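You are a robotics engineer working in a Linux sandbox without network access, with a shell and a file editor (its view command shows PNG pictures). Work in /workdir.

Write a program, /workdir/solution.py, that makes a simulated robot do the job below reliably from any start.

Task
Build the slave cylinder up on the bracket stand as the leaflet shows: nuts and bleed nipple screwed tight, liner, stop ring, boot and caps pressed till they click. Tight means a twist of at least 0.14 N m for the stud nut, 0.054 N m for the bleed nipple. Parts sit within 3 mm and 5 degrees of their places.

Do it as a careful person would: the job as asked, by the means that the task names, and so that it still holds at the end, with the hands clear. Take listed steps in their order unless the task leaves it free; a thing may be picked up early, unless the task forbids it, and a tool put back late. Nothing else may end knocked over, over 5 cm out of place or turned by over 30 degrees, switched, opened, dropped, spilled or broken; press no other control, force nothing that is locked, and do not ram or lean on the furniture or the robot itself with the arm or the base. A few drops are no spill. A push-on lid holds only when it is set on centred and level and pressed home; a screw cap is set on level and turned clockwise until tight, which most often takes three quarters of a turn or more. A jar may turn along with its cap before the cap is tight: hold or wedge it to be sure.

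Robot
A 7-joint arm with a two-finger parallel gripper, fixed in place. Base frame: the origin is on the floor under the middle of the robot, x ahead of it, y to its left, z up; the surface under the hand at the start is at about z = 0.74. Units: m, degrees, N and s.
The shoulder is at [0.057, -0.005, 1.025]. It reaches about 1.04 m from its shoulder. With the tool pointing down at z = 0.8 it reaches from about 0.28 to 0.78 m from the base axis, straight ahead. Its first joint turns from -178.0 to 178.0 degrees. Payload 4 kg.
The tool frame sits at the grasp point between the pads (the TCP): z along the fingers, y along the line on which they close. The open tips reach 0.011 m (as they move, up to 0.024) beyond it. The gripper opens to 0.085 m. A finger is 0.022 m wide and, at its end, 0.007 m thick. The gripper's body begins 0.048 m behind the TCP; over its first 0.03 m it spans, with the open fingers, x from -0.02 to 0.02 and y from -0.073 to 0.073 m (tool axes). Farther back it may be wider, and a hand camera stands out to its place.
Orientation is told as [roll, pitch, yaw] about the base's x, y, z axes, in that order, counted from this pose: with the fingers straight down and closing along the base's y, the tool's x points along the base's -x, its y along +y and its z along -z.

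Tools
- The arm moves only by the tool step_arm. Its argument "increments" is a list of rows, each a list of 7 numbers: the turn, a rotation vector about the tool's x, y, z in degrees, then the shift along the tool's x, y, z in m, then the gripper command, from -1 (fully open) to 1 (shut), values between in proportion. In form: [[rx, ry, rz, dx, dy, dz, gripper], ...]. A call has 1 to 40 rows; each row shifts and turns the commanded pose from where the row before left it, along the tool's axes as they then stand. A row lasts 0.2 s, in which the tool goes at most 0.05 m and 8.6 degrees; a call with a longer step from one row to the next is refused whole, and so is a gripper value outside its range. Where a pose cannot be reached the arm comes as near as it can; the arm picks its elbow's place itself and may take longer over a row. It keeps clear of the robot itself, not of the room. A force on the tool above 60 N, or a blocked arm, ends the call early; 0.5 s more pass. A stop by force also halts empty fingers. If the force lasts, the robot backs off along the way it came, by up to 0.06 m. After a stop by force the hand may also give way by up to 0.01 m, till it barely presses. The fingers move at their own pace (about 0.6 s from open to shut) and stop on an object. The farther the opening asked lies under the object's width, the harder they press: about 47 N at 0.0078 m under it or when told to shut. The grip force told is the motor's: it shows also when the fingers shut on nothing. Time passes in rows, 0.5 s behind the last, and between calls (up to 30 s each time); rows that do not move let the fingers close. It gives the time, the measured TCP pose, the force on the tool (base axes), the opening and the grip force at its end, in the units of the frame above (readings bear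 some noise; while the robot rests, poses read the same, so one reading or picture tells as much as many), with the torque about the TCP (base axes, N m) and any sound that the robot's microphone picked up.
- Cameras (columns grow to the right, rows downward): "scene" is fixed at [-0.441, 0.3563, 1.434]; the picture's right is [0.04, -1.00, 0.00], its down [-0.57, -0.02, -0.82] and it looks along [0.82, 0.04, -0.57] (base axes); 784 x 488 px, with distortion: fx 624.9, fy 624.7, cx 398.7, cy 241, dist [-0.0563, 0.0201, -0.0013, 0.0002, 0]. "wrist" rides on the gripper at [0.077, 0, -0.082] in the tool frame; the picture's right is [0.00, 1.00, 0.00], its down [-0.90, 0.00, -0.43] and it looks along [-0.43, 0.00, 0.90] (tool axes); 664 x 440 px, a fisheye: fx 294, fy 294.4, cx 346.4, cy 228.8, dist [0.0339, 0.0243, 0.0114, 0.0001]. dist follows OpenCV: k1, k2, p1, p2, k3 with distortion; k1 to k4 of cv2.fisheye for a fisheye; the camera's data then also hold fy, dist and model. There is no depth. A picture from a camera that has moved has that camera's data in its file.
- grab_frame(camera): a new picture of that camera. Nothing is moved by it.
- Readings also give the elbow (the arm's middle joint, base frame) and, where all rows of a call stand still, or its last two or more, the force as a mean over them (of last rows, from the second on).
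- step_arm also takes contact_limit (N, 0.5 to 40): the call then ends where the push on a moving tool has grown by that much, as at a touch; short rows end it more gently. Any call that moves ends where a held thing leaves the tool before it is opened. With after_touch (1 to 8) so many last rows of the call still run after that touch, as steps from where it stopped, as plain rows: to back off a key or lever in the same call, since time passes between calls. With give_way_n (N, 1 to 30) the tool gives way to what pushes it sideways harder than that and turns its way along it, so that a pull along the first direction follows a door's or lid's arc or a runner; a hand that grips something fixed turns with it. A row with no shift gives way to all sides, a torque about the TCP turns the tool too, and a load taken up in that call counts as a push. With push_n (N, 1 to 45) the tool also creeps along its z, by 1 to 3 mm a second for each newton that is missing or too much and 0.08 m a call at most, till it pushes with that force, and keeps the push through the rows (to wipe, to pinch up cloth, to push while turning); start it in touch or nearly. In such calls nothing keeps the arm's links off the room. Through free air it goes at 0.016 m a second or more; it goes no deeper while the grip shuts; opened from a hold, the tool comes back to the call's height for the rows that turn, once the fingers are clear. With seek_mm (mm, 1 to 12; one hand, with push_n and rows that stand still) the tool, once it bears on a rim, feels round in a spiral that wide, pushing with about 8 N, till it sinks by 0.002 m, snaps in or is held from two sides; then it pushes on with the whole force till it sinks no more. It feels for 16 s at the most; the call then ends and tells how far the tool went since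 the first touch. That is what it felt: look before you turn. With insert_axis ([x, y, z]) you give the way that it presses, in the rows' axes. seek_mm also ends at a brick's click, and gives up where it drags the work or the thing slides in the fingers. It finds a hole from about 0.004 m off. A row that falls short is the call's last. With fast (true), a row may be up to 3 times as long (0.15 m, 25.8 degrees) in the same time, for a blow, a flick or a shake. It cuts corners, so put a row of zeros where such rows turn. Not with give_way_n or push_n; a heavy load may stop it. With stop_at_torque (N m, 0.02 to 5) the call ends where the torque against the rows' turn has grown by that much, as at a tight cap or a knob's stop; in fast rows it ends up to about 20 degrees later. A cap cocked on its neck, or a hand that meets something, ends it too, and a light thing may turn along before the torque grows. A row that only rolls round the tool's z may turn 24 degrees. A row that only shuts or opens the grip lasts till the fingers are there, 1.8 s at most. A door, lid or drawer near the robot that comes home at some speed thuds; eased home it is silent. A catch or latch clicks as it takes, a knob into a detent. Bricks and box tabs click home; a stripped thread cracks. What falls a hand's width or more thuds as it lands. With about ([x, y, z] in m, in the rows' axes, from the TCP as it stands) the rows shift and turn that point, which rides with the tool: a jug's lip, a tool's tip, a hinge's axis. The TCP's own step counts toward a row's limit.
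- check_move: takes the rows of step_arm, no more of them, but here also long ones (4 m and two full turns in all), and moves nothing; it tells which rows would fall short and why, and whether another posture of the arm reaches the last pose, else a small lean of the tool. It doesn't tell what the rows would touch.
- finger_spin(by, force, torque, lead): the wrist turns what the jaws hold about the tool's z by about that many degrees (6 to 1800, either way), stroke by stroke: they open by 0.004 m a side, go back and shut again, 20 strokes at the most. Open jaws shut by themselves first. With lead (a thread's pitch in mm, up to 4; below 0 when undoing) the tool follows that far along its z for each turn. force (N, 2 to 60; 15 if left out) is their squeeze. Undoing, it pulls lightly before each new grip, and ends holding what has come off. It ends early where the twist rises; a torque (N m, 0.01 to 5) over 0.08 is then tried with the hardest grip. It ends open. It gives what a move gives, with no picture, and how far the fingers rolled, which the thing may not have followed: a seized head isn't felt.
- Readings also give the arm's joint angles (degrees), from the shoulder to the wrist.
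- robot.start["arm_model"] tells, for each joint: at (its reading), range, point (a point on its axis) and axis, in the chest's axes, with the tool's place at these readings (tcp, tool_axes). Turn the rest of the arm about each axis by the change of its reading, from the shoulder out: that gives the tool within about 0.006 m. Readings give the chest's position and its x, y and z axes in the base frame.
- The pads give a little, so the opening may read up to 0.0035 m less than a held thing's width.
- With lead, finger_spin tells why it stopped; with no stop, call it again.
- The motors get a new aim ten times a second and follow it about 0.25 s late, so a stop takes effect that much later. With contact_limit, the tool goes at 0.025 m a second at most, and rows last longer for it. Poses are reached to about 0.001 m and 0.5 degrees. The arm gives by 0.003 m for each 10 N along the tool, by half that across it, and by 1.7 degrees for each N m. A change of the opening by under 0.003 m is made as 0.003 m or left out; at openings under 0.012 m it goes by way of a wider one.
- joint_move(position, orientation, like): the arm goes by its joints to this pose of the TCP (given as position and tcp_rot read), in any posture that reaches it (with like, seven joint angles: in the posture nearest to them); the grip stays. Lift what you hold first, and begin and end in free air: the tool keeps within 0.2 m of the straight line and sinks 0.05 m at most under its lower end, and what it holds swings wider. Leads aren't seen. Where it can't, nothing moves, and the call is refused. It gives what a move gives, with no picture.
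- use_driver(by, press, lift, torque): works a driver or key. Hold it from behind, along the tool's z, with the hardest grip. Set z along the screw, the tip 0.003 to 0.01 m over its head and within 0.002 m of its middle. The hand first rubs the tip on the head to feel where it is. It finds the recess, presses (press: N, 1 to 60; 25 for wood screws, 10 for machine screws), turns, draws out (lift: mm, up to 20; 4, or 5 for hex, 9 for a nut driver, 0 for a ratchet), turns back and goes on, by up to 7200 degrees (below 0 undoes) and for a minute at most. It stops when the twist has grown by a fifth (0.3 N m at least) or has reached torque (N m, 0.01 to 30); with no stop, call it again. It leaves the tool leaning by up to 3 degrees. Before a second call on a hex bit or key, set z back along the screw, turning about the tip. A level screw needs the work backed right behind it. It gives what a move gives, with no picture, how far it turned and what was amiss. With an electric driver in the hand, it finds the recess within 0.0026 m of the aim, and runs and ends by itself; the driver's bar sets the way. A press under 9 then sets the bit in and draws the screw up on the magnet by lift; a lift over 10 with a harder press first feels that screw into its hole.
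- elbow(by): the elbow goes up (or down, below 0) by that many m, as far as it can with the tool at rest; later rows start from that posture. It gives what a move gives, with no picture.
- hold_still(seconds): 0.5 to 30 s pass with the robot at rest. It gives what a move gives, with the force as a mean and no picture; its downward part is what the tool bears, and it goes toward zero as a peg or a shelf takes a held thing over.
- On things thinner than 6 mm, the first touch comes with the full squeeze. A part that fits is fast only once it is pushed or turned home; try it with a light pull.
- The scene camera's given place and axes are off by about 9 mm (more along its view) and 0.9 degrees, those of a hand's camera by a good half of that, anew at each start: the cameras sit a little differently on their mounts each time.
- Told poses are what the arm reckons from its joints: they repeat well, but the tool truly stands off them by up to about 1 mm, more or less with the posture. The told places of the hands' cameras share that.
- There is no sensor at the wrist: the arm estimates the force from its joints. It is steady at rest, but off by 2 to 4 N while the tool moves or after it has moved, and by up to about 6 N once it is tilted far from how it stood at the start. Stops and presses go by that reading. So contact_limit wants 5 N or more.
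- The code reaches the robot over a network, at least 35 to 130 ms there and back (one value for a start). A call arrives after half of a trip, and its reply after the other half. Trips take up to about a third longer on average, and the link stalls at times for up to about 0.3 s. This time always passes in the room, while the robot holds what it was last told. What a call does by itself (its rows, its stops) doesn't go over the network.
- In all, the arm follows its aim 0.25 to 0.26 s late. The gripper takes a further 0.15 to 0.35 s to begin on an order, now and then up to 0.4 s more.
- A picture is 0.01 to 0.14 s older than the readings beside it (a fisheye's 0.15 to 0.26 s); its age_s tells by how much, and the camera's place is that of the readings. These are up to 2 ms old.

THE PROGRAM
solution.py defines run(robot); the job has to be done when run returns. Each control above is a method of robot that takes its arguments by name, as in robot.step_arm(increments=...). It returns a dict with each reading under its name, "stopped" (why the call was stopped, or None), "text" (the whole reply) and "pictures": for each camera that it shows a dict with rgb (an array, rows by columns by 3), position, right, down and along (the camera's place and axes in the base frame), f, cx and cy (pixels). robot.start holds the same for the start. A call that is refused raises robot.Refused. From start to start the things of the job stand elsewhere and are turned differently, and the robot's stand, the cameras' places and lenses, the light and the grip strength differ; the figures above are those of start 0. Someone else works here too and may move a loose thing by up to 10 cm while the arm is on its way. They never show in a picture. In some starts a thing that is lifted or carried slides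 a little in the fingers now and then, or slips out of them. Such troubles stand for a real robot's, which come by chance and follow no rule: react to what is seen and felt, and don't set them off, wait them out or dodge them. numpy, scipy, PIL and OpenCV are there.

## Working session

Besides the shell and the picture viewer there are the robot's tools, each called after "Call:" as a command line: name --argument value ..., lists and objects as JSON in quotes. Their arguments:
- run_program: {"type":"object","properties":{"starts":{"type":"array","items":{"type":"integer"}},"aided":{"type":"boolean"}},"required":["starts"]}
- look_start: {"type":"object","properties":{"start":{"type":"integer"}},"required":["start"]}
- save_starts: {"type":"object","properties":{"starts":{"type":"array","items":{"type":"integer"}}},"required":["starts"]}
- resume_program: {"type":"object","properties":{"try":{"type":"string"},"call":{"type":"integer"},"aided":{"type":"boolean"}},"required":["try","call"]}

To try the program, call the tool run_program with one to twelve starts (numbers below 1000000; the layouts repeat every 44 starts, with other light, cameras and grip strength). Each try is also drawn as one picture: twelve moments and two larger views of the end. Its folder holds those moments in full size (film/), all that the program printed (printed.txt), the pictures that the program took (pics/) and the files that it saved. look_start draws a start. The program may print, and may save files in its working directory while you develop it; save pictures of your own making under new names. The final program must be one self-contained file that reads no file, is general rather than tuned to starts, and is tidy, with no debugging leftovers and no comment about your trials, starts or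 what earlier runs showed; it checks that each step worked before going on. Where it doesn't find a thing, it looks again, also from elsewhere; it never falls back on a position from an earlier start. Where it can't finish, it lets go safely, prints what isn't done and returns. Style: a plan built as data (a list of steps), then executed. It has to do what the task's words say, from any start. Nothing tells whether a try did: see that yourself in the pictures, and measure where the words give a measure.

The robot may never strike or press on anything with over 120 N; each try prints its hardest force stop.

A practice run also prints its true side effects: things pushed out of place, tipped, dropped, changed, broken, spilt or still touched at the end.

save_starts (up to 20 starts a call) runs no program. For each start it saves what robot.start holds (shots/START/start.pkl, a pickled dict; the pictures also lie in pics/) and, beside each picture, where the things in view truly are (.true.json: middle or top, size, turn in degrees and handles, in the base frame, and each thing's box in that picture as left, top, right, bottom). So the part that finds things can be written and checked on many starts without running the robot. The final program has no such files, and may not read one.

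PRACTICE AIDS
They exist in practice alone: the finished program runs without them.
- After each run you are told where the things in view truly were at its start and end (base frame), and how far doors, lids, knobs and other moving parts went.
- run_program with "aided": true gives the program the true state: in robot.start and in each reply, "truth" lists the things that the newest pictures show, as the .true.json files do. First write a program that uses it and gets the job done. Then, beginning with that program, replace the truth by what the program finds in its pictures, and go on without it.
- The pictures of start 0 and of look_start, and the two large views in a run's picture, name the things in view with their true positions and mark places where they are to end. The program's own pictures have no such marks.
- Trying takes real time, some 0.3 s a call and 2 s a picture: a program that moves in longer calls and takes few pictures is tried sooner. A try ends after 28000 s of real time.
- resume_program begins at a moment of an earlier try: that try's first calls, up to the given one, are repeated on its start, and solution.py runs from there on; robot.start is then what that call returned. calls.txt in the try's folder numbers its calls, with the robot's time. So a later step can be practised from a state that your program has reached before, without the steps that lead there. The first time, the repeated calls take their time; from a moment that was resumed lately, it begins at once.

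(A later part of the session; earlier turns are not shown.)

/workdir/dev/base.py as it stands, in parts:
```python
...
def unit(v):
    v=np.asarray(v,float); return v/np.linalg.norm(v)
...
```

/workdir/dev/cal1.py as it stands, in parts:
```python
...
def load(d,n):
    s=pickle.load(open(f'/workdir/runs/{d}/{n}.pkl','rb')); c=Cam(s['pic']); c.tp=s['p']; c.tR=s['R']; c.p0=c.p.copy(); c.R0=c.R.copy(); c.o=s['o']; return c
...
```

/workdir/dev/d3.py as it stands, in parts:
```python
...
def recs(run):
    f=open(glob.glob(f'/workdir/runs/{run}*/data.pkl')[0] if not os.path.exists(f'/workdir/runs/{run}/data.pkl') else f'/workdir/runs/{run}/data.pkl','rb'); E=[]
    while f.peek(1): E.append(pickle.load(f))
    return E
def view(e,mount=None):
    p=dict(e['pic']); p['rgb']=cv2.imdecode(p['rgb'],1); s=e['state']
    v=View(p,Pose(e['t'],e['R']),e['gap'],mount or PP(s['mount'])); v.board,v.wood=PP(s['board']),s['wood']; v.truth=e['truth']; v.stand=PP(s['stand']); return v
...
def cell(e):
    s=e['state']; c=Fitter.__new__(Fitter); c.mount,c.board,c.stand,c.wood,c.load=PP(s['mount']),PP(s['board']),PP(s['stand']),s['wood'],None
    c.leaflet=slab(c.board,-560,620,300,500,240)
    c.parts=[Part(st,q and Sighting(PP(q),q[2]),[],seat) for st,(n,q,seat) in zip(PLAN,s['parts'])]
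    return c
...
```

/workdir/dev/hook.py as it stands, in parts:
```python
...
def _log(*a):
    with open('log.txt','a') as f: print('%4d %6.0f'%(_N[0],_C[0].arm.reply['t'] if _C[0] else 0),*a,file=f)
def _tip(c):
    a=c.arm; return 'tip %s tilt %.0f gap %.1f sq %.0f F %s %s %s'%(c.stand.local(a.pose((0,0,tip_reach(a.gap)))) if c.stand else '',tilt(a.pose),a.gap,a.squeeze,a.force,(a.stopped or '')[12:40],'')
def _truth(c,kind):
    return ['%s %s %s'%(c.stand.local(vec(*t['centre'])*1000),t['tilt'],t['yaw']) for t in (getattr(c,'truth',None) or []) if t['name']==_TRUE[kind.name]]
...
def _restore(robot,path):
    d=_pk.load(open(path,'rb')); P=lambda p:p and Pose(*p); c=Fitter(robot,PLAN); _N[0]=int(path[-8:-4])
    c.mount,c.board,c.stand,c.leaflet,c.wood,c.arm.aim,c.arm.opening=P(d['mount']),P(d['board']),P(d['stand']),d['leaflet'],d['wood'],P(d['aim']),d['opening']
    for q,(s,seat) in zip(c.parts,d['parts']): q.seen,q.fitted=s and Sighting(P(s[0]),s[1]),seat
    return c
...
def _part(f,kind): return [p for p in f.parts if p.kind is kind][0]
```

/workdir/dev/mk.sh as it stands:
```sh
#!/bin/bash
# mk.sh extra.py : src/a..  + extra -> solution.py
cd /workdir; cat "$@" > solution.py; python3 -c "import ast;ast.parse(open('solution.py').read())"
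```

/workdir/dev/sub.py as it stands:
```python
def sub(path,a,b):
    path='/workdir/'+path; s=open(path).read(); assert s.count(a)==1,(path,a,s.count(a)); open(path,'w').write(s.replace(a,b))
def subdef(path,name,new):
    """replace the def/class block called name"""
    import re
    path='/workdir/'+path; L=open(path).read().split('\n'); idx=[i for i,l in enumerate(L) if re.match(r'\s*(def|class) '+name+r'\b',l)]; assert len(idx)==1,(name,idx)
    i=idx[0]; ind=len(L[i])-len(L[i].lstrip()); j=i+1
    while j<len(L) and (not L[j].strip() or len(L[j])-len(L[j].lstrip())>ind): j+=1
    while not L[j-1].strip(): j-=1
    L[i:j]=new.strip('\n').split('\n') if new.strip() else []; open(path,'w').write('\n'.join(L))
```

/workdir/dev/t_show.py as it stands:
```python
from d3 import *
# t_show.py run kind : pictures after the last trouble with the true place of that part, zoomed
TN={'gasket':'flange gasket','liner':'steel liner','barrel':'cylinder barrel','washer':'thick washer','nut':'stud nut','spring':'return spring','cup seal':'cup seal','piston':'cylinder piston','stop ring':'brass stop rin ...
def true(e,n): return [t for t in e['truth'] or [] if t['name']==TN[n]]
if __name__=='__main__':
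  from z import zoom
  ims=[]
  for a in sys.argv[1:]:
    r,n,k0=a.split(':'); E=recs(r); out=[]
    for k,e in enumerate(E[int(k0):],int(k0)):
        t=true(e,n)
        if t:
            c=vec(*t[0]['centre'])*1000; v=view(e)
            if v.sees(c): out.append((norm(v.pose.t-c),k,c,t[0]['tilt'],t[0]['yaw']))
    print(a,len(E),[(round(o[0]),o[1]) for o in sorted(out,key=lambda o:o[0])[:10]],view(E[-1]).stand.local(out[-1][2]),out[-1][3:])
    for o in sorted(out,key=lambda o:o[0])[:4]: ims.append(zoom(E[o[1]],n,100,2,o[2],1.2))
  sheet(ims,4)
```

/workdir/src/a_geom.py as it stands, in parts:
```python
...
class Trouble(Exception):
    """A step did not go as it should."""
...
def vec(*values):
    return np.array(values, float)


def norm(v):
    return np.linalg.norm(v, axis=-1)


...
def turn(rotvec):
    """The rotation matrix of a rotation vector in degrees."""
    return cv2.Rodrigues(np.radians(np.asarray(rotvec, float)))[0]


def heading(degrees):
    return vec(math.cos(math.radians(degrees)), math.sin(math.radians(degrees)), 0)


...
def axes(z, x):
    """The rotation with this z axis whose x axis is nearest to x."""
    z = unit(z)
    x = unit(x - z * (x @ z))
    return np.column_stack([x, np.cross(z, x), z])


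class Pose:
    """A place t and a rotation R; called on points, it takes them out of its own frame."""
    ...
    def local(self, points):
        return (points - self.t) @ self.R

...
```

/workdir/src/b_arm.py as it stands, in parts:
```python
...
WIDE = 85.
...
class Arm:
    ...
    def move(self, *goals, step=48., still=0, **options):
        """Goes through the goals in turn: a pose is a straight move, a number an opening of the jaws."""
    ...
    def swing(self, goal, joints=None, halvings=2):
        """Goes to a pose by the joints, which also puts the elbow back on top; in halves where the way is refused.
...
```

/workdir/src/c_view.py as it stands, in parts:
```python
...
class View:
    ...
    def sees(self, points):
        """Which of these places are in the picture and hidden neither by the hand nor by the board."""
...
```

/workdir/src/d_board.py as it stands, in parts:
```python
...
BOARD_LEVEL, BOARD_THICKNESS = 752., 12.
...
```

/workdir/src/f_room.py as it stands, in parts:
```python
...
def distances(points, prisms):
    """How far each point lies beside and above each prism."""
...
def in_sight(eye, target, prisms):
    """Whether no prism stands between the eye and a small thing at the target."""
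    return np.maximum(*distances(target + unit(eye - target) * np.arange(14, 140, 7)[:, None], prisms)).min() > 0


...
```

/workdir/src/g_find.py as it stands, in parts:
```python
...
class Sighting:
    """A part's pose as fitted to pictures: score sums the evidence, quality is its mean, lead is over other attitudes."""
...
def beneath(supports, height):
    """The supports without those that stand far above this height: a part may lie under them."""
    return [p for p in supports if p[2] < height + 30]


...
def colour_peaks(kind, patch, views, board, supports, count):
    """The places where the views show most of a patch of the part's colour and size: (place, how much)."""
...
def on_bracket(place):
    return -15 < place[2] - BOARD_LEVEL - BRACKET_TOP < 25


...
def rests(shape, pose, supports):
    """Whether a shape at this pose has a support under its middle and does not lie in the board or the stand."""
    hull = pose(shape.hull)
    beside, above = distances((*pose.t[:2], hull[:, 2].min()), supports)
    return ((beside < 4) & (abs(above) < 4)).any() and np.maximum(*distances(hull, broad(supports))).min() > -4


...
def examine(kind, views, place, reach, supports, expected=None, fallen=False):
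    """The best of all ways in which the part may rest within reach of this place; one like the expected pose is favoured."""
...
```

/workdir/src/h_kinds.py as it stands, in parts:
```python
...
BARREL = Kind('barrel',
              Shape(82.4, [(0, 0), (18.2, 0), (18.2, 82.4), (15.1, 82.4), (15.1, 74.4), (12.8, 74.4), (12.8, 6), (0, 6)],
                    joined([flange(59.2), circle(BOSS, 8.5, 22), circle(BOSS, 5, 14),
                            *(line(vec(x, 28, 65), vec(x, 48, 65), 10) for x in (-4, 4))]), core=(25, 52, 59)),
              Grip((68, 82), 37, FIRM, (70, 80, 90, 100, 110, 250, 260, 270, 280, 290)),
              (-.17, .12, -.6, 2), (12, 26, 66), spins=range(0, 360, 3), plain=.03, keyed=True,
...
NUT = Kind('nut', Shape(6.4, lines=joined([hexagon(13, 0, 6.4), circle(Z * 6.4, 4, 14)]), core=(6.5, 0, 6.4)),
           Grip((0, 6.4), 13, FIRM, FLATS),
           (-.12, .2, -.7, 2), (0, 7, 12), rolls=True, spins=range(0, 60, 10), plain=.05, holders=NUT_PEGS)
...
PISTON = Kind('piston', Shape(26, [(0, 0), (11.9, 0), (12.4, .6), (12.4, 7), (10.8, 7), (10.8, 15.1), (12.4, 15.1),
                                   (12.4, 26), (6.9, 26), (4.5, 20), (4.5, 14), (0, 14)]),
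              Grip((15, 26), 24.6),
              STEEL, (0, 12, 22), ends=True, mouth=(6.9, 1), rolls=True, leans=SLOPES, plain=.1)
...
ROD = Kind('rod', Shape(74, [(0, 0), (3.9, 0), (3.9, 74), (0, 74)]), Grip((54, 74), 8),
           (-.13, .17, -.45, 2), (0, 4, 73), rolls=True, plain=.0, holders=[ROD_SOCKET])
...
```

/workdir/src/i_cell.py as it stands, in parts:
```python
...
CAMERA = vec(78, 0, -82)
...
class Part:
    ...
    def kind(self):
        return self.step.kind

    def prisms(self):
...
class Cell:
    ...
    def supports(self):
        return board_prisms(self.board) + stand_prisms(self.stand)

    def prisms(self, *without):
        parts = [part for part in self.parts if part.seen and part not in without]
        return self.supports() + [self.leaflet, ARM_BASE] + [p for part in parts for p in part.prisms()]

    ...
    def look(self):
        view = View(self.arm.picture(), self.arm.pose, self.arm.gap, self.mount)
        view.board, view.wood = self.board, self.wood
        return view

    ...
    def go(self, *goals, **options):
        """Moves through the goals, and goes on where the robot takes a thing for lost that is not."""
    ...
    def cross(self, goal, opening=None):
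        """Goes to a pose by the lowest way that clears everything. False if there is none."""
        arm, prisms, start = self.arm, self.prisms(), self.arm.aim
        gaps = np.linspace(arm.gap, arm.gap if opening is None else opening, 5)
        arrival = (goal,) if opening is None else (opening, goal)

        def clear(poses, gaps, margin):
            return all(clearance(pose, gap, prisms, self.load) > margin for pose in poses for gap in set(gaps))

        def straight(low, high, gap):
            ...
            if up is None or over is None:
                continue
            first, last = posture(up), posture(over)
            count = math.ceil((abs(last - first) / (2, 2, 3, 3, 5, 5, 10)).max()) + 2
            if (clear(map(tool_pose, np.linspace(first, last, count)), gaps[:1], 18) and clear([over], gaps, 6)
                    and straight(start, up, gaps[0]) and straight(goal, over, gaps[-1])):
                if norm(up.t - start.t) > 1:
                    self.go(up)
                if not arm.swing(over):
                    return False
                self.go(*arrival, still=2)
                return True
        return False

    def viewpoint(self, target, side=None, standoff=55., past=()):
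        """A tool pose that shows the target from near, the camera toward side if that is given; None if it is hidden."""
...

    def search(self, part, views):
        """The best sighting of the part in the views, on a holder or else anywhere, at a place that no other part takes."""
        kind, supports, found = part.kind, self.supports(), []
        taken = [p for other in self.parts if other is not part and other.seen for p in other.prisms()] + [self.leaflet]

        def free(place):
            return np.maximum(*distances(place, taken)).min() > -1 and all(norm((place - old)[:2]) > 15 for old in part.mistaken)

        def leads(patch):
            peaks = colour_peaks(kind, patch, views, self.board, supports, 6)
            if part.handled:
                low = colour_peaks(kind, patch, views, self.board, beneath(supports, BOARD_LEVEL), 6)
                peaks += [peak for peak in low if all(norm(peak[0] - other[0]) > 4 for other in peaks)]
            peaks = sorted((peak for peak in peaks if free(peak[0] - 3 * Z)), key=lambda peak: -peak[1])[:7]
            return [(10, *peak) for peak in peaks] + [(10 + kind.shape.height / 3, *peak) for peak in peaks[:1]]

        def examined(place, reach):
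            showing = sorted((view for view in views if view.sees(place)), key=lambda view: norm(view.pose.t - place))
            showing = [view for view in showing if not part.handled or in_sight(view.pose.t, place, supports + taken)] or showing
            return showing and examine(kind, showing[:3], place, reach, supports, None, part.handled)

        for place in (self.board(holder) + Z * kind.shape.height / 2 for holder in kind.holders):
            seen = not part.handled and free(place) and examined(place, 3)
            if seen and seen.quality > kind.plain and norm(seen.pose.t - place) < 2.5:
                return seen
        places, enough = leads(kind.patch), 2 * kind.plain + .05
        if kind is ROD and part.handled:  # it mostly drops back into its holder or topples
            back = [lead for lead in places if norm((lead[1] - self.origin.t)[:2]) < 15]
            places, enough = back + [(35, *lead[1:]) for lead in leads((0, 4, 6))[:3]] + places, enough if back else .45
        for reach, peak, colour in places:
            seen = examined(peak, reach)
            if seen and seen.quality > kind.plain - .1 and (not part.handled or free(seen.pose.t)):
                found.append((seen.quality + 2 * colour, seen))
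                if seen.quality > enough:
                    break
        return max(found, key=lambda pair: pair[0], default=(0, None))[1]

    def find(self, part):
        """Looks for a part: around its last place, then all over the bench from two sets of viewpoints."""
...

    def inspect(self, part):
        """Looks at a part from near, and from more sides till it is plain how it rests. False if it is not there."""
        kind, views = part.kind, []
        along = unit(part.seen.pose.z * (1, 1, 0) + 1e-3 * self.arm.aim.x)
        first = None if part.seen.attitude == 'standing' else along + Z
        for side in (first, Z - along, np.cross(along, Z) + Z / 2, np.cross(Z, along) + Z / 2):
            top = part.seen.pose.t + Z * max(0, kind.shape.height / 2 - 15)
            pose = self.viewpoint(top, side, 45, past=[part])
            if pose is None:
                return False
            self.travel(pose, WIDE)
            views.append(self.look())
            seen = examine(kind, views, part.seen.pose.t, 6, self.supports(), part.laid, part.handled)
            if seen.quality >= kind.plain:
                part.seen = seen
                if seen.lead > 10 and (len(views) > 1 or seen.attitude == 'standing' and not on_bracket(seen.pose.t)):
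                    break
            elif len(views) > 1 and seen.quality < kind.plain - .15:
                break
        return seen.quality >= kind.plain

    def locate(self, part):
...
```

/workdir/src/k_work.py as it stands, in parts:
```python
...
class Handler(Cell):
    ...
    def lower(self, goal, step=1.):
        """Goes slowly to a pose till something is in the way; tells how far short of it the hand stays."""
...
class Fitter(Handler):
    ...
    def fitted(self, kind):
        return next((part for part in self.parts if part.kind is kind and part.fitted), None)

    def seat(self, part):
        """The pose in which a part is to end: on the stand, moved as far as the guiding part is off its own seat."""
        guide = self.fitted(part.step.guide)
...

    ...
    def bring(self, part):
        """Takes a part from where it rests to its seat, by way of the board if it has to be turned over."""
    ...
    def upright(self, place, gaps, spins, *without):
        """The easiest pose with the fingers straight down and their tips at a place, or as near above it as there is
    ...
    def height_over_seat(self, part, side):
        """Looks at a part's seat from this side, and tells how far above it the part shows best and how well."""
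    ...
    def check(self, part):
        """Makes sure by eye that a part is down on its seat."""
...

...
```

```bash
cd /workdir; grep -v -E "swing (2|1|0|-1) from" runs/068_start116/log.txt | cut -c1-200 | head; grep swing runs/068_start116/log.txt | tail -9 | cut -c1-200; python dev/t_r.py 068_start116:nut:0,1,2 068_start116:nut:3,4,5,6,7,8 2>&1 | cut -c1-200; python dev/t_show.py 067_start115:0,1,2 068_start116:0,1,2
```

```text
 189    499 find nut None lying [ -60.5 -279.    -5.5] tilt 90 q 0.16 lead 11 err [ 10.4 248.4   9.2] 0 cpu 0 pic 2
 195    510 inspect nut False lying [ -60.5 -279.    -5.5] tilt 90 q 0.16 lead 11 err [ 10.4 248.4   9.2] 0 cpu 0 pic 4
 204    530 find nut None lying [-246.4 -181.3   30.5] tilt 90 q 0.17 lead 3 err [ 70.5  47.2 -26.8] 0 cpu 1 pic 7
 210    540    ! refused joint_move it found no way there; nothing moved
 211    543    ! refused joint_move it found no way there; nothing moved
 211    543    ! refused joint_move it found no way there; nothing moved
 213    552    ! refused joint_move it found no way there; nothing moved
 214    556    ! refused joint_move it found no way there; nothing moved
 215    558    ! refused joint_move it found no way there; nothing moved
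 214    558 TROUBLE inspect nut there is no clear way | tip [-213.7 -127.8  193.4] tilt 32 gap 84.9 sq 0 F [0.  1.9 1.4]   pic 8 ['[127.9  -2.6  82.7] 0 -117.0', '[-230.9  -97.9    3.7] 0 -29.0']
 210    543   swing 0 from [87.5 31.6 -2.4 84.9 16.7 73.9 23.7] to [98.  26.  -1.2 96.7 31.3 63.5 48. ] goal [133.  454.2 958.6] tilt 27
 210    543   swing -1 from [87.5 31.6 -2.4 84.9 16.7 73.9 23.7] to [92.7 28.8 -1.8 90.8 24.  68.7 35.9] goal [142.6 451.  952.3] tilt 22
 210    543   swing 2 from [87.5 31.6 -2.4 84.9 16.7 73.9 23.7] to [ 39.5  36.7 -21.8  55.4  12.8  89.9 167.8] goal [ 424.4  424.3 1052. ] tilt 0
 212    552   swing 2 from [ 38.7  37.5 -23.8  54.9  14.4  89.9 167. ] to [108.4  24.2   0.  111.8  50.4  48.4  65.5] goal [ 93.9 461.7 932. ] tilt 36
 212    552   swing 1 from [ 38.7  37.5 -23.8  54.9  14.4  89.9 167. ] to [ 73.6  30.9 -11.9  83.4  32.4  69.1 116.2] goal [264.  484.  977.8] tilt 24
 213    556   swing 1 from [ 72.2  31.5 -14.   82.9  33.4  69.6 115.9] to [108.4  24.2   0.  111.8  50.4  48.4  65.5] goal [ 93.9 461.7 932. ] tilt 36
 213    556   swing 0 from [ 72.2  31.5 -14.   82.9  33.4  69.6 115.9] to [90.3 27.9 -7.  97.4 41.9 59.  90.7] goal [178.9 486.6 953.8] tilt 32
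 214    558   swing 0 from [90.5 28.1 -6.5 97.  41.6 59.  91. ] to [108.4  24.2   0.  111.8  50.4  48.4  65.5] goal [ 93.9 461.7 932. ] tilt 36
 214    558   swing -1 from [90.5 28.1 -6.5 97.  41.6 59.  91. ] to [ 99.5  26.2  -3.2 104.4  46.   53.7  78.2] goal [136.5 478.4 943.1] tilt 34
068_start116 nut true [128.  -3.  83.] 0 dist [330, 389, 474]
   lead [ -54. -272.    0.] 10 -> lying [ -61. -279.   -5.] 90 q 0.16 score 4 0.1 s
  -> ('lying', array([ -60.5, -279. ,   -5.5]), 90, np.float64(0.16), 11)
068_start116 nut true [128.  -3.  83.] 0 dist [427, 254, 334, 313, 417, 369]
   lead [ 14. -51.  80.] 10 -> leaning [ 19. -52.  72.] 64 q 0.03 score 6 0.6 s
   lead [-69. -12.  80.] 10 -> leaning [-65. -23.  82.] 91 q -0.07 score -1 0.4 s
   lead [ 46. -48.  80.] 10 -> standing [ 41. -40.  71.] 0 q 0.05 score 7 0.1 s
   lead [-52. -39.  80.] 10 -> leaning [-55. -44.  72.] 24 q 0.01 score 8 0.6 s
   lead [-40.   9.  80.] 10 -> leaning [-33.  16.  79.] 26 q 0.31 score 10 0.4 s
  -> ('leaning', array([ 18.8, -52.5,  71.7]), 64, np.float64(0.03), 7)Traceback (most recent call last):
  File "/workdir/dev/t_show.py", line 9, in <module>
    r,n,k0=a.split(':'); E=recs(r); out=[]
    ^^^^^^
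ValueError: not enough values to unpack (expected 3, got 2)
```

View /workdir/pics/t.png

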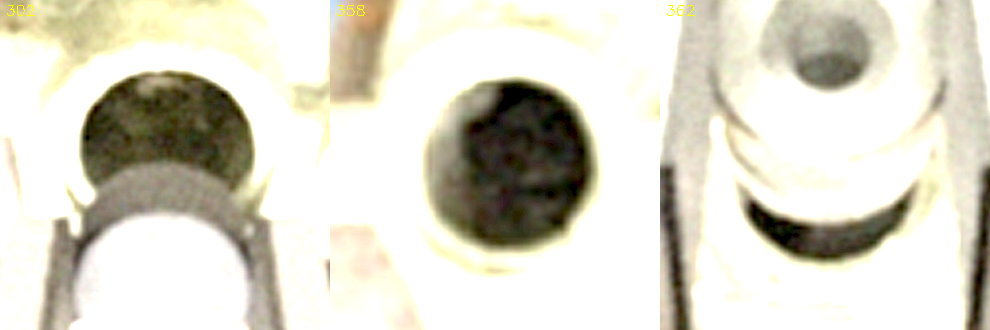

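```bash
cd /workdir && python dev/d3.py 067_start115:0,1,2 068_start116:0,1,2; cat > dev/t_q.py <<'E'
from t_show import *
import time
def load_case(r,n,ks,which=None):
    E=recs(r); c=cell(E[ks[-1]]); part=[p for p in c.parts if p.kind.name==n and not p.fitted][0]; part.handled=True; part.seen=None
    st=sorted(glob.glob(f'/workdir/runs/{r}/state*.pkl')) or sorted(glob.glob(f'/workdir/runs/066_{r[4:]}/state*.pkl'))
    if st: c.leaflet=pickle.load(open(st[0],'rb'))['leaflet']
    c.origin=Pose(c.stand((354,46,37)))
    return c,part,[view(E[k]) for k in ks],E
if __name__=='__main__':
  for a in sys.argv[1:]:
    r,n,ks,*T=a.split(':'); c,part,V,E=load_case(r,n,[int(k) for k in ks.split(',')]); kind=part.kind; sup=c.supports()
    print(r,ks)
    peaks=colour_peaks(kind,kind.patch,V,c.board,sup,14)
    if T: peaks.append((c.stand(eval(T[0])),-1))
    for p,col in peaks:
        sh=sorted((v for v in V if v.sees(p)),key=lambda v:norm(v.pose.t-p))
        if not sh: continue
        s=examine(kind,sh[:3],p,10,sup,None,True)
        print('  ',c.stand.local(p).round(),'col %.2f'%col,s.attitude,c.stand.local(s.pose.t).round(),'q %.2f score %.0f'%(s.quality,s.score),'dist',round(norm(sh[0].pose.t-p)))
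E
cd dev; python t_q.py 067_start115:nut:0,1,2:-95,-11,20 068_start116:nut:0,1,2:-231,-98,12 068_start116:nut:5,6,7:-231,-98,12
```

```text
067_start115 0,1,2
   [-242. -187.   12.] col 0.61 lying [-228. -188.    7.] q 0.22 score 6 dist 281
   [-269. -122.   12.] col 0.54 standing [-265. -120.   11.] q 0.34 score 31 dist 329
   [-175.  111.    0.] col 0.45 lying [-177.   97.   -5.] q -0.12 score -8 dist 240
   [ 70. 176.   0.] col 0.44 lying [ 77. 179.  -5.] q 0.17 score 4 dist 303
   [-222.  188.    0.] col 0.42 lying [-222.  200.   -6.] q -0.08 score -6 dist 306
   [ 63. 146.   0.] col 0.42 lying [ 64. 150.  -5.] q -0.07 score -5 dist 283
   [-27. -39.  80.] col 0.39 leaning [-34. -36.  82.] q 0.02 score 7 dist 146
   [-315.  153.    0.] col 0.39 lying [-316.  166.   -5.] q -0.16 score -4 dist 323
   [-97.  -9.  23.] col 0.36 standing [-95. -11.  13.] q 0.49 score 63 dist 213
   [ 88. 141.   0.] col 0.36 lying [ 86. 146.  -5.] q 0.27 score 10 dist 301
   [-32.  38.  80.] col 0.36 leaning [-39.  32.  77.] q -0.15 score -8 dist 151
   [-205.  188.    0.] col 0.35 lying [-204.  197.   -5.] q 0.12 score 8 dist 304
   [-42. -37.  80.] col 0.35 leaning [-42. -35.  70.] q 0.05 score 9 dist 147
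   [-2. 28. 80.] col 0.35 leaning [ 3. 19. 75.] q -0.07 score -1 dist 148
   [-95. -11.  20.] col -1.00 standing [-95. -11.  13.] q 0.50 score 64 dist 216
068_start116 0,1,2
   [ -54. -272.    0.] col 0.59 lying [ -61. -279.   -5.] q 0.16 score 4 dist 309
   [-57.  28.  80.] col 0.59 lying [-61.  25.  75.] q 0.04 score 5 dist 238
   [-240. -189.   12.] col 0.52 lying [-239. -193.    7.] q -0.05 score -4 dist 254
   [-0. 52. 23.] col 0.50 lying [-8. 51. 17.] q 0.28 score 10 dist 322
   [-41. -44.  80.] col 0.50 lying [-32. -40.  75.] q 0.01 score 5 dist 247
   [-231.  -99.   12.] col 0.47 standing [-231.  -99.    4.] q 0.58 score 75 dist 240
   [-24. -44.  80.] col 0.43 lying [-30. -39.  75.] q 0.01 score 5 dist 260
   [ -2. -23.  80.] col 0.41 lying [  8. -25.  75.] q -0.20 score -3 dist 277
   [-181.  107.    0.] col 0.41 lying [-193.  104.   -6.] q -0.21 score -13 dist 317
   [ 49. -63.  23.] col 0.39 lying [ 52. -70.  17.] q 0.12 score 4 dist 354
   [-57. -39.  80.] col 0.38 lying [-53. -41.  75.] q -0.11 score -0 dist 235
   [-326.  145.    0.] col 0.36 lying [-331.  151.   -6.] q -0.25 score -16 dist 342
   [  6. -36.  80.] col 0.36 lying [  8. -48.  75.] q 0.01 score 4 dist 284
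   [  9. -56.  80.] col 0.34 lying [  8. -66.  17.] q 0.33 score 9 dist 288
   [-231.  -98.   12.] col -1.00 standing [-231.  -99.    4.] q 0.59 score 76 dist 240
068_start116 5,6,7
   [-245. -184.   12.] col 0.53 lying [-246. -181.   31.] q 0.17 score 10 dist 292
   [-228. -104.   12.] col 0.48 standing [-230.  -99.    3.] q 0.53 score 29 dist 300
   [ 14. -51.  80.] col 0.45 leaning [ 19. -52.  72.] q 0.03 score 6 dist 277
   [ -74. -237.    0.] col 0.41 lying [ -73. -230.   -5.] q -0.10 score -8 dist 242
   [-69. -12.  80.] col 0.39 leaning [-65. -23.  82.] q -0.07 score -1 dist 320
   [ -29. -279.    0.] col 0.36 lying [ -38. -275.   -6.] q -0.03 score -3 dist 244
   [  39. -278.    0.] col 0.35 lying [  45. -273.   -6.] q -0.21 score -17 dist 239
   [  19. -278.    0.] col 0.35 lying [  10. -274.   -6.] q -0.12 score -10 dist 238
   [ 46. -48.  80.] col 0.34 standing [ 41. -40.  71.] q 0.05 score 7 dist 338
   [  -6. -279.    0.] col 0.33 lying [   1. -275.   -6.] q -0.09 score -7 dist 240
   [-10.  31.  80.] col 0.32 standing [-7. 33. 71.] q 0.23 score 15 dist 373
   [-54. -39.  80.] col 0.30 leaning [-50. -40.  87.] q 0.01 score 4 dist 296
   [-64. -27.  80.] col 0.29 leaning [-64. -20.  93.] q 0.14 score 10 dist 308
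   [-106. -280.    0.] col 0.28 lying [-103. -275.   -6.] q -0.17 score -14 dist 242
   [-231.  -98.   12.] col -1.00 standing [-230.  -99.    3.] q 0.53 score 29 dist 304
```

View /workdir/pics/t.png

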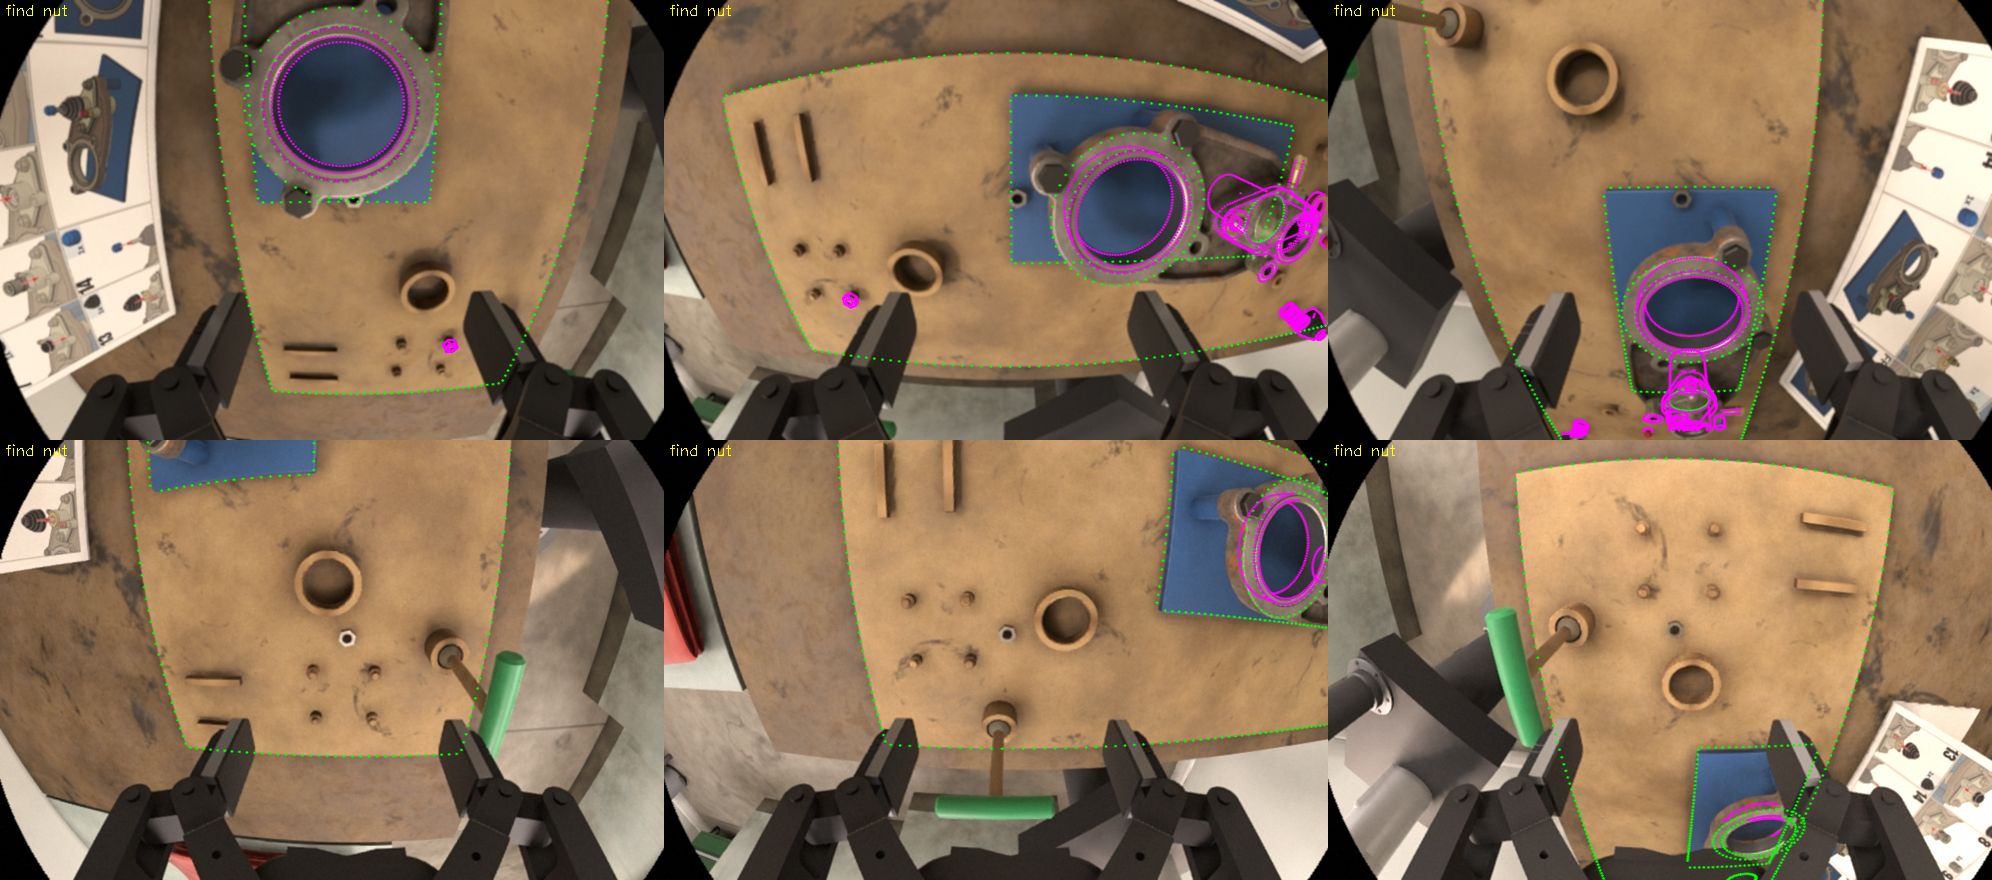

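```bash
cd /workdir && ls -la runs/*/data.pkl | awk '{s+=$5} END {print NR, s/1e6}'; cat dev/t_show.py | head -12 | cut -c1-250; cat > dev/t_all.py <<'E'
# collects the search episodes of dev runs: first round of three views and whole-bench rounds
from t_show import *
import hashlib
NAME={'gasket':'flange gasket','liner':'steel liner','barrel':'cylinder barrel','washer':'thick washer','nut':'stud nut','spring':'return spring','cup seal':'cup seal','piston':'cylinder piston','stop ring':'brass stop ring','bleed nipple':'bleed nipple','red cap':'red dust cap','rod':'clutch rod','boot':'rubber boot','blue tip':'blue rod tip'}
cases=[]
for f in sorted(glob.glob('/workdir/runs/*/data.pkl')):
    r=f.split('/')[-2]
    if int(r[:3])<25: continue
    try: E=recs(r)
    except Exception as e: continue
    k=0
    while k<len(E):
        n=E[k].get('name','')
        if n.startswith('find ') and n[5:] in NAME:
            j=k
            while j<len(E) and E[j]['name']==n: j+=1
            if j-k>=3: cases.append((r,n[5:],k,j,[E[i] for i in range(k,min(j,k+9))]))
            k=j
        else: k+=1
pickle.dump(cases,open('/tmp/cases.pkl','wb'))
import collections; print(len(cases),collections.Counter(c[1] for c in cases))
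E
cd dev; python t_all.py
```

```text
118 2216.49
from d3 import *
# t_show.py run kind : pictures after the last trouble with the true place of that part, zoomed
TN={'gasket':'flange gasket','liner':'steel liner','barrel':'cylinder barrel','washer':'thick washer','nut':'stud nut','spring':'return spring','cup seal':'cup seal','piston':'cylinder piston','stop ring':'brass stop ring','bleed nipple':'bleed nippl
def true(e,n): return [t for t in e['truth'] or [] if t['name']==TN[n]]
if __name__=='__main__':
  from z import zoom
  ims=[]
  for a in sys.argv[1:]:
    r,n,k0=a.split(':'); E=recs(r); out=[]
    for k,e in enumerate(E[int(k0):],int(k0)):
        t=true(e,n)
        if t:
47 Counter({'spring': 6, 'stop ring': 6, 'boot': 5, 'piston': 5, 'liner': 4, 'gasket': 4, 'bleed nipple': 4, 'nut': 4, 'cup seal': 3, 'rod': 3, 'blue tip': 1, 'red cap': 1, 'barrel': 1})
```

```bash
cd /workdir/dev && cat > t_all2.py <<'E'
from t_show import *
import time
cases=pickle.load(open('/tmp/cases.pkl','rb')); half=int(sys.argv[1]); out=[]
def prepare(case):
    r,n,k,j,E=case; E=E[:3]; c=cell(E[-1]); cand=[p for p in c.parts if p.kind.name==n and not p.fitted and not p.seen]
    if not cand: return None
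    part=cand[0]; part.handled=True
    st=sorted(glob.glob(f'/workdir/runs/{r}/state*.pkl')) or sorted(glob.glob(f'/workdir/runs/0*_{r[4:]}/state*.pkl'))
    if st: c.leaflet=pickle.load(open(st[-1],'rb'))['leaflet']
    c.origin=Pose(c.stand((354,46,37)))
    T=[(vec(*t['centre'])*1000,t['tilt']) for e in E for t in true(e,n)]
    T=[t for t in T if all(norm(t[0]-p.seen.pose.t)>8 for p in c.parts if p.seen and p.kind is part.kind)]
    return c,part,[view(e) for e in E],T
if __name__=='__main__':
  for case in cases[half::2]:
    p=prepare(case)
    if not p: continue
    c,part,V,T=p; kind=part.kind; sup=c.supports(); t0=time.time()
    taken=[p for o in c.parts if o is not part and o.seen for p in o.prisms()]+[c.leaflet]
    free=lambda pl: np.maximum(*distances(pl,taken)).min()>-1
    peaks=colour_peaks(kind,kind.patch,V,c.board,sup,14); low=colour_peaks(kind,kind.patch,V,c.board,beneath(sup,BOARD_LEVEL),14)
    peaks+=[p for p in low if all(norm(p[0]-o[0])>4 for o in peaks)]
    peaks=sorted((p for p in peaks if free(p[0]-3*Z)),key=lambda p:-p[1])[:14]; rows=[]
    for pk,col in peaks:
        sh=sorted((v for v in V if v.sees(pk)),key=lambda v:norm(v.pose.t-pk)); sh=[v for v in sh if in_sight(v.pose.t,pk,sup+taken)] or sh
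        if not sh: continue
        s=examine(kind,sh[:3],pk,10,sup,None,True)
        if free(s.pose.t): rows.append((col,s.quality,s.score,min([norm((s.pose.t-t[0])[:2]) for t in T],default=999),c.stand.local(s.pose.t).round()))
    out.append((case[:3],rows,[c.stand.local(T[-1][0]).round(),T[-1][1]] if T else None,time.time()-t0))
    pickle.dump(out,open(f'/tmp/rows{half}.pkl','wb'))
E
export OMP_NUM_THREADS=1 OPENBLAS_NUM_THREADS=1; (timeout 560 python t_all2.py 0 > /tmp/o1 2>&1 &); timeout 560 python t_all2.py 1 > /tmp/o2 2>&1; sleep 10; cat /tmp/o1 /tmp/o2; python - <<'E'
import pickle,numpy as np
R=pickle.load(open('/tmp/rows0.pkl','rb'))+pickle.load(open('/tmp/rows1.pkl','rb'))
for (r,n,k),rows,T,t in sorted(R,key=lambda x:x[0][1]):
    tr=[(i,*x[:3]) for i,x in enumerate(rows) if x[3]<8]; fa=[(i,*x[:3]) for i,x in enumerate(rows) if x[3]>=8]
    f=lambda x:'#%d c%.2f q%.2f s%.0f'%x
    print(n[:6].ljust(6),r[:3],r[9:],'T',f(max(tr,key=lambda x:x[3])) if tr else ('miss %s %s'%tuple(T) if T else 'none'),'| Fs',f(max(fa,key=lambda x:x[3])) if fa else '','| Fq',f(max(fa,key=lambda x:x[2])) if fa else '','%.0fs'%t)
E
```

```text
bleed  061 10 T #0 c0.45 q0.42 s47 | Fs #4 c0.21 q0.17 s6 | Fq #4 c0.21 q0.17 s6 3s
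bleed  061 28 T #0 c0.41 q0.34 s34 | Fs #3 c0.09 q-0.63 s6 | Fq #2 c0.17 q0.24 s6 1s
bleed  061 48 T #0 c0.44 q0.39 s42 | Fs #1 c0.14 q-0.75 s-1 | Fq #1 c0.14 q-0.75 s-1 1s
bleed  066 115 T #1 c0.38 q0.33 s33 | Fs #0 c0.38 q-0.72 s4 | Fq #6 c0.18 q-0.03 s-6 3s
blue t 045 5 T #0 c0.80 q0.89 s100 | Fs #7 c0.21 q0.32 s14 | Fq #7 c0.21 q0.32 s14 4s
boot   049 5 T #0 c0.68 q0.71 s218 | Fs #9 c0.12 q-0.04 s-6 | Fq #9 c0.12 q-0.04 s-6 2s
boot   050 21 T #0 c0.74 q0.81 s272 | Fs #6 c0.19 q0.50 s13 | Fq #6 c0.19 q0.50 s13 3s
boot   061 43 T #0 c0.80 q0.82 s281 | Fs #2 c0.20 q0.11 s11 | Fq #7 c0.16 q0.13 s11 11s
boot   044 26 T #0 c0.65 q0.44 s149 | Fs #12 c0.07 q-0.24 s-10 | Fq #4 c0.12 q-0.06 s-25 5s
boot   050 19 T #0 c0.79 q0.88 s306 | Fs #5 c0.16 q-0.09 s-9 | Fq #5 c0.16 q-0.09 s-9 2s
cup se 045 14 T #0 c0.80 q0.73 s112 | Fs #9 c0.22 q0.05 s10 | Fq #9 c0.22 q0.05 s10 5s
cup se 050 16 T #0 c0.79 q0.85 s128 | Fs #5 c0.22 q0.15 s15 | Fq #6 c0.20 q0.17 s5 4s
cup se 052 56 T #0 c0.84 q0.99 s150 | Fs #4 c0.30 q0.22 s8 | Fq #4 c0.30 q0.22 s8 2s
gasket 052 46 T #0 c0.44 q0.68 s440 | Fs #3 c0.14 q-0.16 s-32 | Fq #3 c0.14 q-0.16 s-32 88s
gasket 052 46 T #0 c0.44 q0.68 s436 | Fs #4 c0.12 q-0.17 s-34 | Fq #4 c0.12 q-0.17 s-34 85s
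gasket 052 46 T #0 c0.46 q0.66 s429 | Fs #10 c0.11 q-0.17 s-33 | Fq #10 c0.11 q-0.17 s-33 80s
gasket 057 46 T #0 c0.44 q0.70 s451 | Fs #4 c0.13 q-0.17 s-33 | Fq #4 c0.13 q-0.17 s-33 95s
liner  033 3 T #0 c0.59 q0.62 s591 | Fs #1 c0.44 q-0.11 s-2 | Fq #1 c0.44 q-0.11 s-2 3s
liner  044 38 T miss [-25.  -2.  70.] 86 | Fs #9 c0.12 q-0.37 s-70 | Fq #3 c0.14 q-0.26 s-252 3s
liner  061 20 T #0 c0.57 q0.73 s694 | Fs #1 c0.35 q-0.09 s2 | Fq #1 c0.35 q-0.09 s2 7s
liner  061 47 T #0 c0.65 q0.68 s637 | Fs #1 c0.41 q-0.13 s-11 | Fq #1 c0.41 q-0.13 s-11 2s
nut    068 116 T #5 c0.47 q0.58 s75 | Fs #3 c0.50 q0.28 s10 | Fq #12 c0.37 q0.35 s10 1s
piston 050 16 T #0 c0.62 q0.48 s183 | Fs #2 c0.28 q0.03 s13 | Fq #2 c0.28 q0.03 s13 3s
piston 052 77 T #0 c0.65 q0.52 s193 | Fs #3 c0.39 q0.04 s19 | Fq #7 c0.34 q0.05 s8 7s
piston 061 40 T #0 c0.66 q0.54 s202 | Fs #4 c0.36 q0.00 s13 | Fq #4 c0.36 q0.00 s13 8s
piston 066 113 T #0 c0.70 q0.48 s142 | Fs #7 c0.33 q0.22 s18 | Fq #7 c0.33 q0.22 s18 3s
red ca 061 43 T #0 c0.74 q0.85 s86 | Fs  | Fq  1s
rod    061 27 T #0 c0.75 q0.16 s21 | Fs #9 c0.39 q-0.33 s43 | Fq #10 c0.39 q0.39 s23 7s
rod    066 113 T miss [253.  62.   4.] 90 | Fs #8 c0.40 q-0.57 s41 | Fq #5 c0.45 q-0.03 s3 4s
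spring 044 17 T #0 c0.42 q0.20 s111 | Fs #11 c0.16 q-0.06 s-25 | Fq #11 c0.16 q-0.06 s-25 9s
spring 045 13 T #0 c0.45 q0.33 s152 | Fs #6 c0.23 q-0.13 s-23 | Fq #6 c0.23 q-0.13 s-23 4s
spring 045 38 T #0 c0.52 q0.20 s101 | Fs #4 c0.24 q0.04 s7 | Fq #4 c0.24 q0.04 s7 6s
spring 045 11 T #0 c0.42 q0.40 s196 | Fs #13 c0.19 q-1.00 s0 | Fq #1 c0.32 q-0.10 s-25 7s
spring 050 25 T #0 c0.45 q0.24 s117 | Fs #4 c0.24 q-0.23 s-48 | Fq #8 c0.21 q-0.11 s-58 9s
stop r 051 25 T #1 c0.10 q0.79 s136 | Fs #3 c0.07 q0.29 s13 | Fq #3 c0.07 q0.29 s13 2s
stop r 051 25 T #0 c0.42 q0.74 s133 | Fs #4 c0.06 q-0.14 s-4 | Fq #3 c0.09 q-0.07 s-12 2s
stop r 051 25 T miss [150.   3.  14.] 0 | Fs #0 c0.09 q0.04 s9 | Fq #0 c0.09 q0.04 s9 1s
stop r 051 25 T #0 c0.41 q0.74 s134 | Fs #3 c0.09 q0.06 s7 | Fq #3 c0.09 q0.06 s7 2s
stop r 061 47 T #0 c0.58 q0.78 s199 | Fs #1 c0.12 q-0.04 s-14 | Fq #1 c0.12 q-0.04 s-14 3s
```

```bash
cd /workdir && python3 - <<'E'
import sys; sys.path.insert(0,'dev')
from sub import *
subdef('src/i_cell.py','travel','''
    def arrives(self, goal, opening=None):
        """Goes to a pose in free air, directly or else by way of a pose high over the bench. False if there is no way."""
        high = Pose(vec(*self.stand.t[:2], BOARD_LEVEL + 300), axes(-Z, -self.stand.t * (1, 1, 0)))
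        return self.cross(goal, opening) or self.cross(high) and self.cross(goal, opening)

    def travel(self, goal, opening=None):
        if not self.arrives(goal, opening):
            raise Trouble('there is no clear way')
''')
sub('src/i_cell.py','"""Goes to a pose by the lowest way that clears everything. False if there is none."""','"""Goes to a pose by the lowest way that clears everything and that the robot accepts. False if there is none."""')
sub('src/i_cell.py','''                if not arm.swing(over):
                    return False
                self.go(*arrival, still=2)
                return True
        return False
''','''                if arm.swing(over):
                    self.go(*arrival, still=2)
                    return True
                start = arm.aim
        return False
''')
subdef('src/i_cell.py','search','''
    def search(self, part, views):
        """The best sighting of the part in the views, on a holder or else anywhere, at a place that no other part takes."""
        kind, supports, found = part.kind, self.supports(), []
        taken = [p for other in self.parts if other is not part and other.seen for p in other.prisms()] + [self.leaflet]

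        def free(place):
            return np.maximum(*distances(place, taken)).min() > -1 and all(norm((place - old)[:2]) > 15 for old in part.mistaken)

        def leads(patch):
            peaks = colour_peaks(kind, patch, views, self.board, supports, 14)
            if part.handled:
                low = colour_peaks(kind, patch, views, self.board, beneath(supports, BOARD_LEVEL), 14)
                peaks += [peak for peak in low if all(norm(peak[0] - other[0]) > 4 for other in peaks)]
            peaks = sorted((peak for peak in peaks if free(peak[0] - 3 * Z)), key=lambda peak: -peak[1])
            peaks = peaks[:20 if kind.shape.radius < 10 else 7]
            return [(10, *peak) for peak in peaks] + [(10 + kind.shape.height / 3, *peak) for peak in peaks[:1]]

        def examined(place, reach):
            showing = sorted((view for view in views if view.sees(place)), key=lambda view: norm(view.pose.t - place))
            showing = [view for view in showing if not part.handled or in_sight(view.pose.t, place, supports + taken)] or showing
            return showing and examine(kind, showing[:3], place, reach, supports, None, part.handled)

        for place in (self.board(holder) + Z * kind.shape.height / 2 for holder in kind.holders):
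            seen = free(place) and examined(place, 3)
            if seen and seen.quality > kind.plain and norm(seen.pose.t - place) < 2.5:
                return seen
        places, enough = leads(kind.patch), 2 * kind.plain + .05
        if kind is ROD and part.handled:  # it has most likely toppled
            places, enough = [(35, *lead[1:]) for lead in leads((0, 4, 6))[:3]] + places, .45
        for reach, peak, colour in places:
            seen = examined(peak, reach)
            if seen and seen.quality > kind.plain - .1 and (not part.handled or free(seen.pose.t)):
                found.append((seen.quality + 2 * colour + min(1, seen.score / 50), seen))
                if seen.quality > enough and seen.score > 25:
                    break
        return max(found, key=lambda pair: pair[0], default=(0, None))[1]
''')
subdef('src/i_cell.py','inspect','''
    def inspect(self, part):
        """Looks at a part from near, and from more sides till it is plain how it rests. False if it is not there."""
        kind, views, seen = part.kind, [], None
        along = unit(part.seen.pose.z * (1, 1, 0) + 1e-3 * self.arm.aim.x)
        first = None if part.seen.attitude == 'standing' else along + Z
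        for side in (first, Z - along, np.cross(along, Z) + Z / 2, np.cross(Z, along) + Z / 2):
            top = part.seen.pose.t + Z * max(0, kind.shape.height / 2 - 15)
            pose = self.viewpoint(top, side, 45, past=[part])
            if pose is None or not self.arrives(pose, WIDE):
                continue
            views.append(self.look())
            seen = examine(kind, views, part.seen.pose.t, 6, self.supports(), part.laid, part.handled)
            if seen.quality >= kind.plain:
                part.seen = seen
                if seen.lead > 10 and (len(views) > 1 or seen.attitude == 'standing' and not on_bracket(seen.pose.t)):
                    break
            elif len(views) > 1 and seen.quality < kind.plain - .15:
                break
        return seen is part.seen
''')
E
cat > dev/t_all3.py <<'E'
import sys; half=int(sys.argv[1]); sys.argv=sys.argv[:2]
from t_all2 import *
from t_q import load_case
todo=[(case[:3],prepare(case)) for case in cases[half::2] if case[1]!='gasket' or case[0][:3]=='057']
if half:
    for r,n,ks,T in (('067_start115','nut',[0,1,2],(-95,-11,13)),('068_start116','nut',[5,6,7],(-231,-98,4)),('049_start5','rod',[12,13,14],(275,-164,3))):
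        c,part,V,E=load_case(r,n,ks); todo.append(((r,n,0),(c,part,V,[(c.stand(T),0)])))
for key,p in todo:
    if not p: continue
    c,part,V,T=p; t0=time.time(); s=c.search(part,V); d=s and min([norm((s.pose.t-t[0])[:2]) for t in T],default=999)
    if not s or d>4 or key[1] in('nut','rod'): print(key,s and (s.attitude,c.stand.local(s.pose.t).round(),round(s.quality,2),round(s.score),'off',round(d)),'%.0fs'%(time.time()-t0),flush=True)
print('done',len(todo))
E
cd dev; export OMP_NUM_THREADS=1 OPENBLAS_NUM_THREADS=1; (timeout 500 python t_all3.py 0 > /tmp/o1 2>&1 &); timeout 500 python t_all3.py 1 > /tmp/o2 2>&1; sleep 15; cat /tmp/o1 /tmp/o2
```

```text
('044_start38', 'liner', 18) None 4s
('061_start27', 'rod', 57) ('standing', array([353.,  48.,  37.]), np.float64(0.14), 18, 'off', 1) 0s
('066_start113', 'nut', 29) ('standing', array([-275.,  -90.,    4.]), np.float64(0.59), 76, 'off', 1) 1s
('066_start113', 'rod', 84) ('lying', array([250.,  63.,   4.]), np.float64(0.46), 55, 'off', 3) 2s
('067_start115', 'nut', 0) ('standing', array([-95., -11.,  13.]), np.float64(0.49), 63, 'off', 1) 6s
('068_start116', 'nut', 5) ('standing', array([-230.,  -99.,    3.]), np.float64(0.53), 29, 'off', 1) 1s
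done 22
('051_start25', 'stop ring', 7) None 2s
('066_start113', 'rod', 77) ('lying', array([ 22., -20.,  72.]), np.float64(0.12), 11, 'off', 244) 9s
('068_start116', 'nut', 0) ('standing', array([-231.,  -99.,    4.]), np.float64(0.58), 75, 'off', 1) 2s
('067_start115', 'nut', 0) ('standing', array([-95., -11.,  13.]), np.float64(0.49), 63, 'off', 1) 4s
('068_start116', 'nut', 0) ('standing', array([-230.,  -99.,    3.]), np.float64(0.53), 29, 'off', 1) 1s
('049_start5', 'rod', 0) ('lying', array([ 275., -164.,    3.]), np.float64(0.57), 68, 'off', 0) 1s
done 25
```

```bash
cd /workdir && cat > dev/e31.py <<'E'

def _all(f,tag):
    for t in f.truth or []:
        if t['name'] in('cup seal','cylinder piston','return spring','cylinder barrel'): _log('   truth',tag,t['name'],f.stand.local(vec(*t['centre'])*1000),t['tilt'],t['yaw'])
def _down(f,tag,h=150):
    b=f.fitted(BARREL).seen.pose.t
    R=turn(f.stand.y*0)@axes(-Z,f.stand.R@heading(90))
    cam=Pose(Z*0,R)(CAMERA); f.travel(Pose(vec(*(b-cam)[:2],BOARD_LEVEL+h),R),WIDE); f.look(); _all(f,tag)
def run(robot):
    t=robot.start['t']
    if t>800:
        f=_restore(robot,'/workdir/runs/066_start113/state0287.pkl'); arm=f.arm; arm.aim=arm.pose; arm.opening=arm.gap
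        p=_part(f,PISTON); p.seen=Sighting(f.seat(p)+Z*12,'standing'); p.handled=True
        f.height_over_seat(p,None); _all(f,'first'); _down(f,'down')
        b=f.fitted(BARREL); mouth=b.seen.pose.t+Z*(BARREL.shape.height/2-4); _log('barrel',f.stand.local(b.seen.pose.t))
        tool=f.upright(mouth,[0],range(0,360,15),*f.parts); f.travel(tool+Z*12,0); F=arm.force
        for k in range(12):
            arm.move(arm.aim+Z*-1.5,still=2); _log('push',_tip(f),arm.force-F)
            if (arm.force-F)[2]>16: break
        f.go(tool+Z*38); f.height_over_seat(p,None); _all(f,'pushed')
        tool=f.upright(mouth,[24.6,40],range(0,360,15),p); f.travel(tool+Z*30,40); f.lower(tool); f.go(16,still=2); _log('grip',_tip(f))
        arm.move(arm.aim+Z*45,step=4); _log('lifted',_tip(f)); f.look(); _all(f,'lifted')
        R=arm.aim.R; cam=Pose(Z*0,R)(CAMERA); f.go(Pose(vec(*(b.seen.pose.t-cam)[:2],arm.aim.t[2]),R),still=2); f.look(); _all(f,'bore')
        return
    st='066_start115/state0224' if t<400 else '066_start116/state0180'
    f=_restore(robot,f'/workdir/runs/{st}.pkl'); f.arm.aim=f.arm.pose; f.arm.opening=f.arm.gap
    p=[q for q in f.parts if not q.fitted][0]; p.handled=True; f.origin=p.seen.pose
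    p.seen=Sighting(Pose(f.stand((-228.2,-187.8,6.5) if t<400 else (-246.4,-181.3,30.5)),turn(Y*90)),'lying')
    try:
        f.go(WIDE); _log('false one',f.inspect(p))
        p.seen=Sighting(Pose((278,554,752) if t<400 else (*(vec(*robot.start['position'])*1000)[:2],752)),'fallen')
        f.bring(p); f.check(p) if 0 else None; f.look(); _log(_truth(f,NUT))
    except Trouble as e: print(e)
E
dev/mk.sh src/*.py dev/hook.py dev/e31.py
```

```text
(no output)
```

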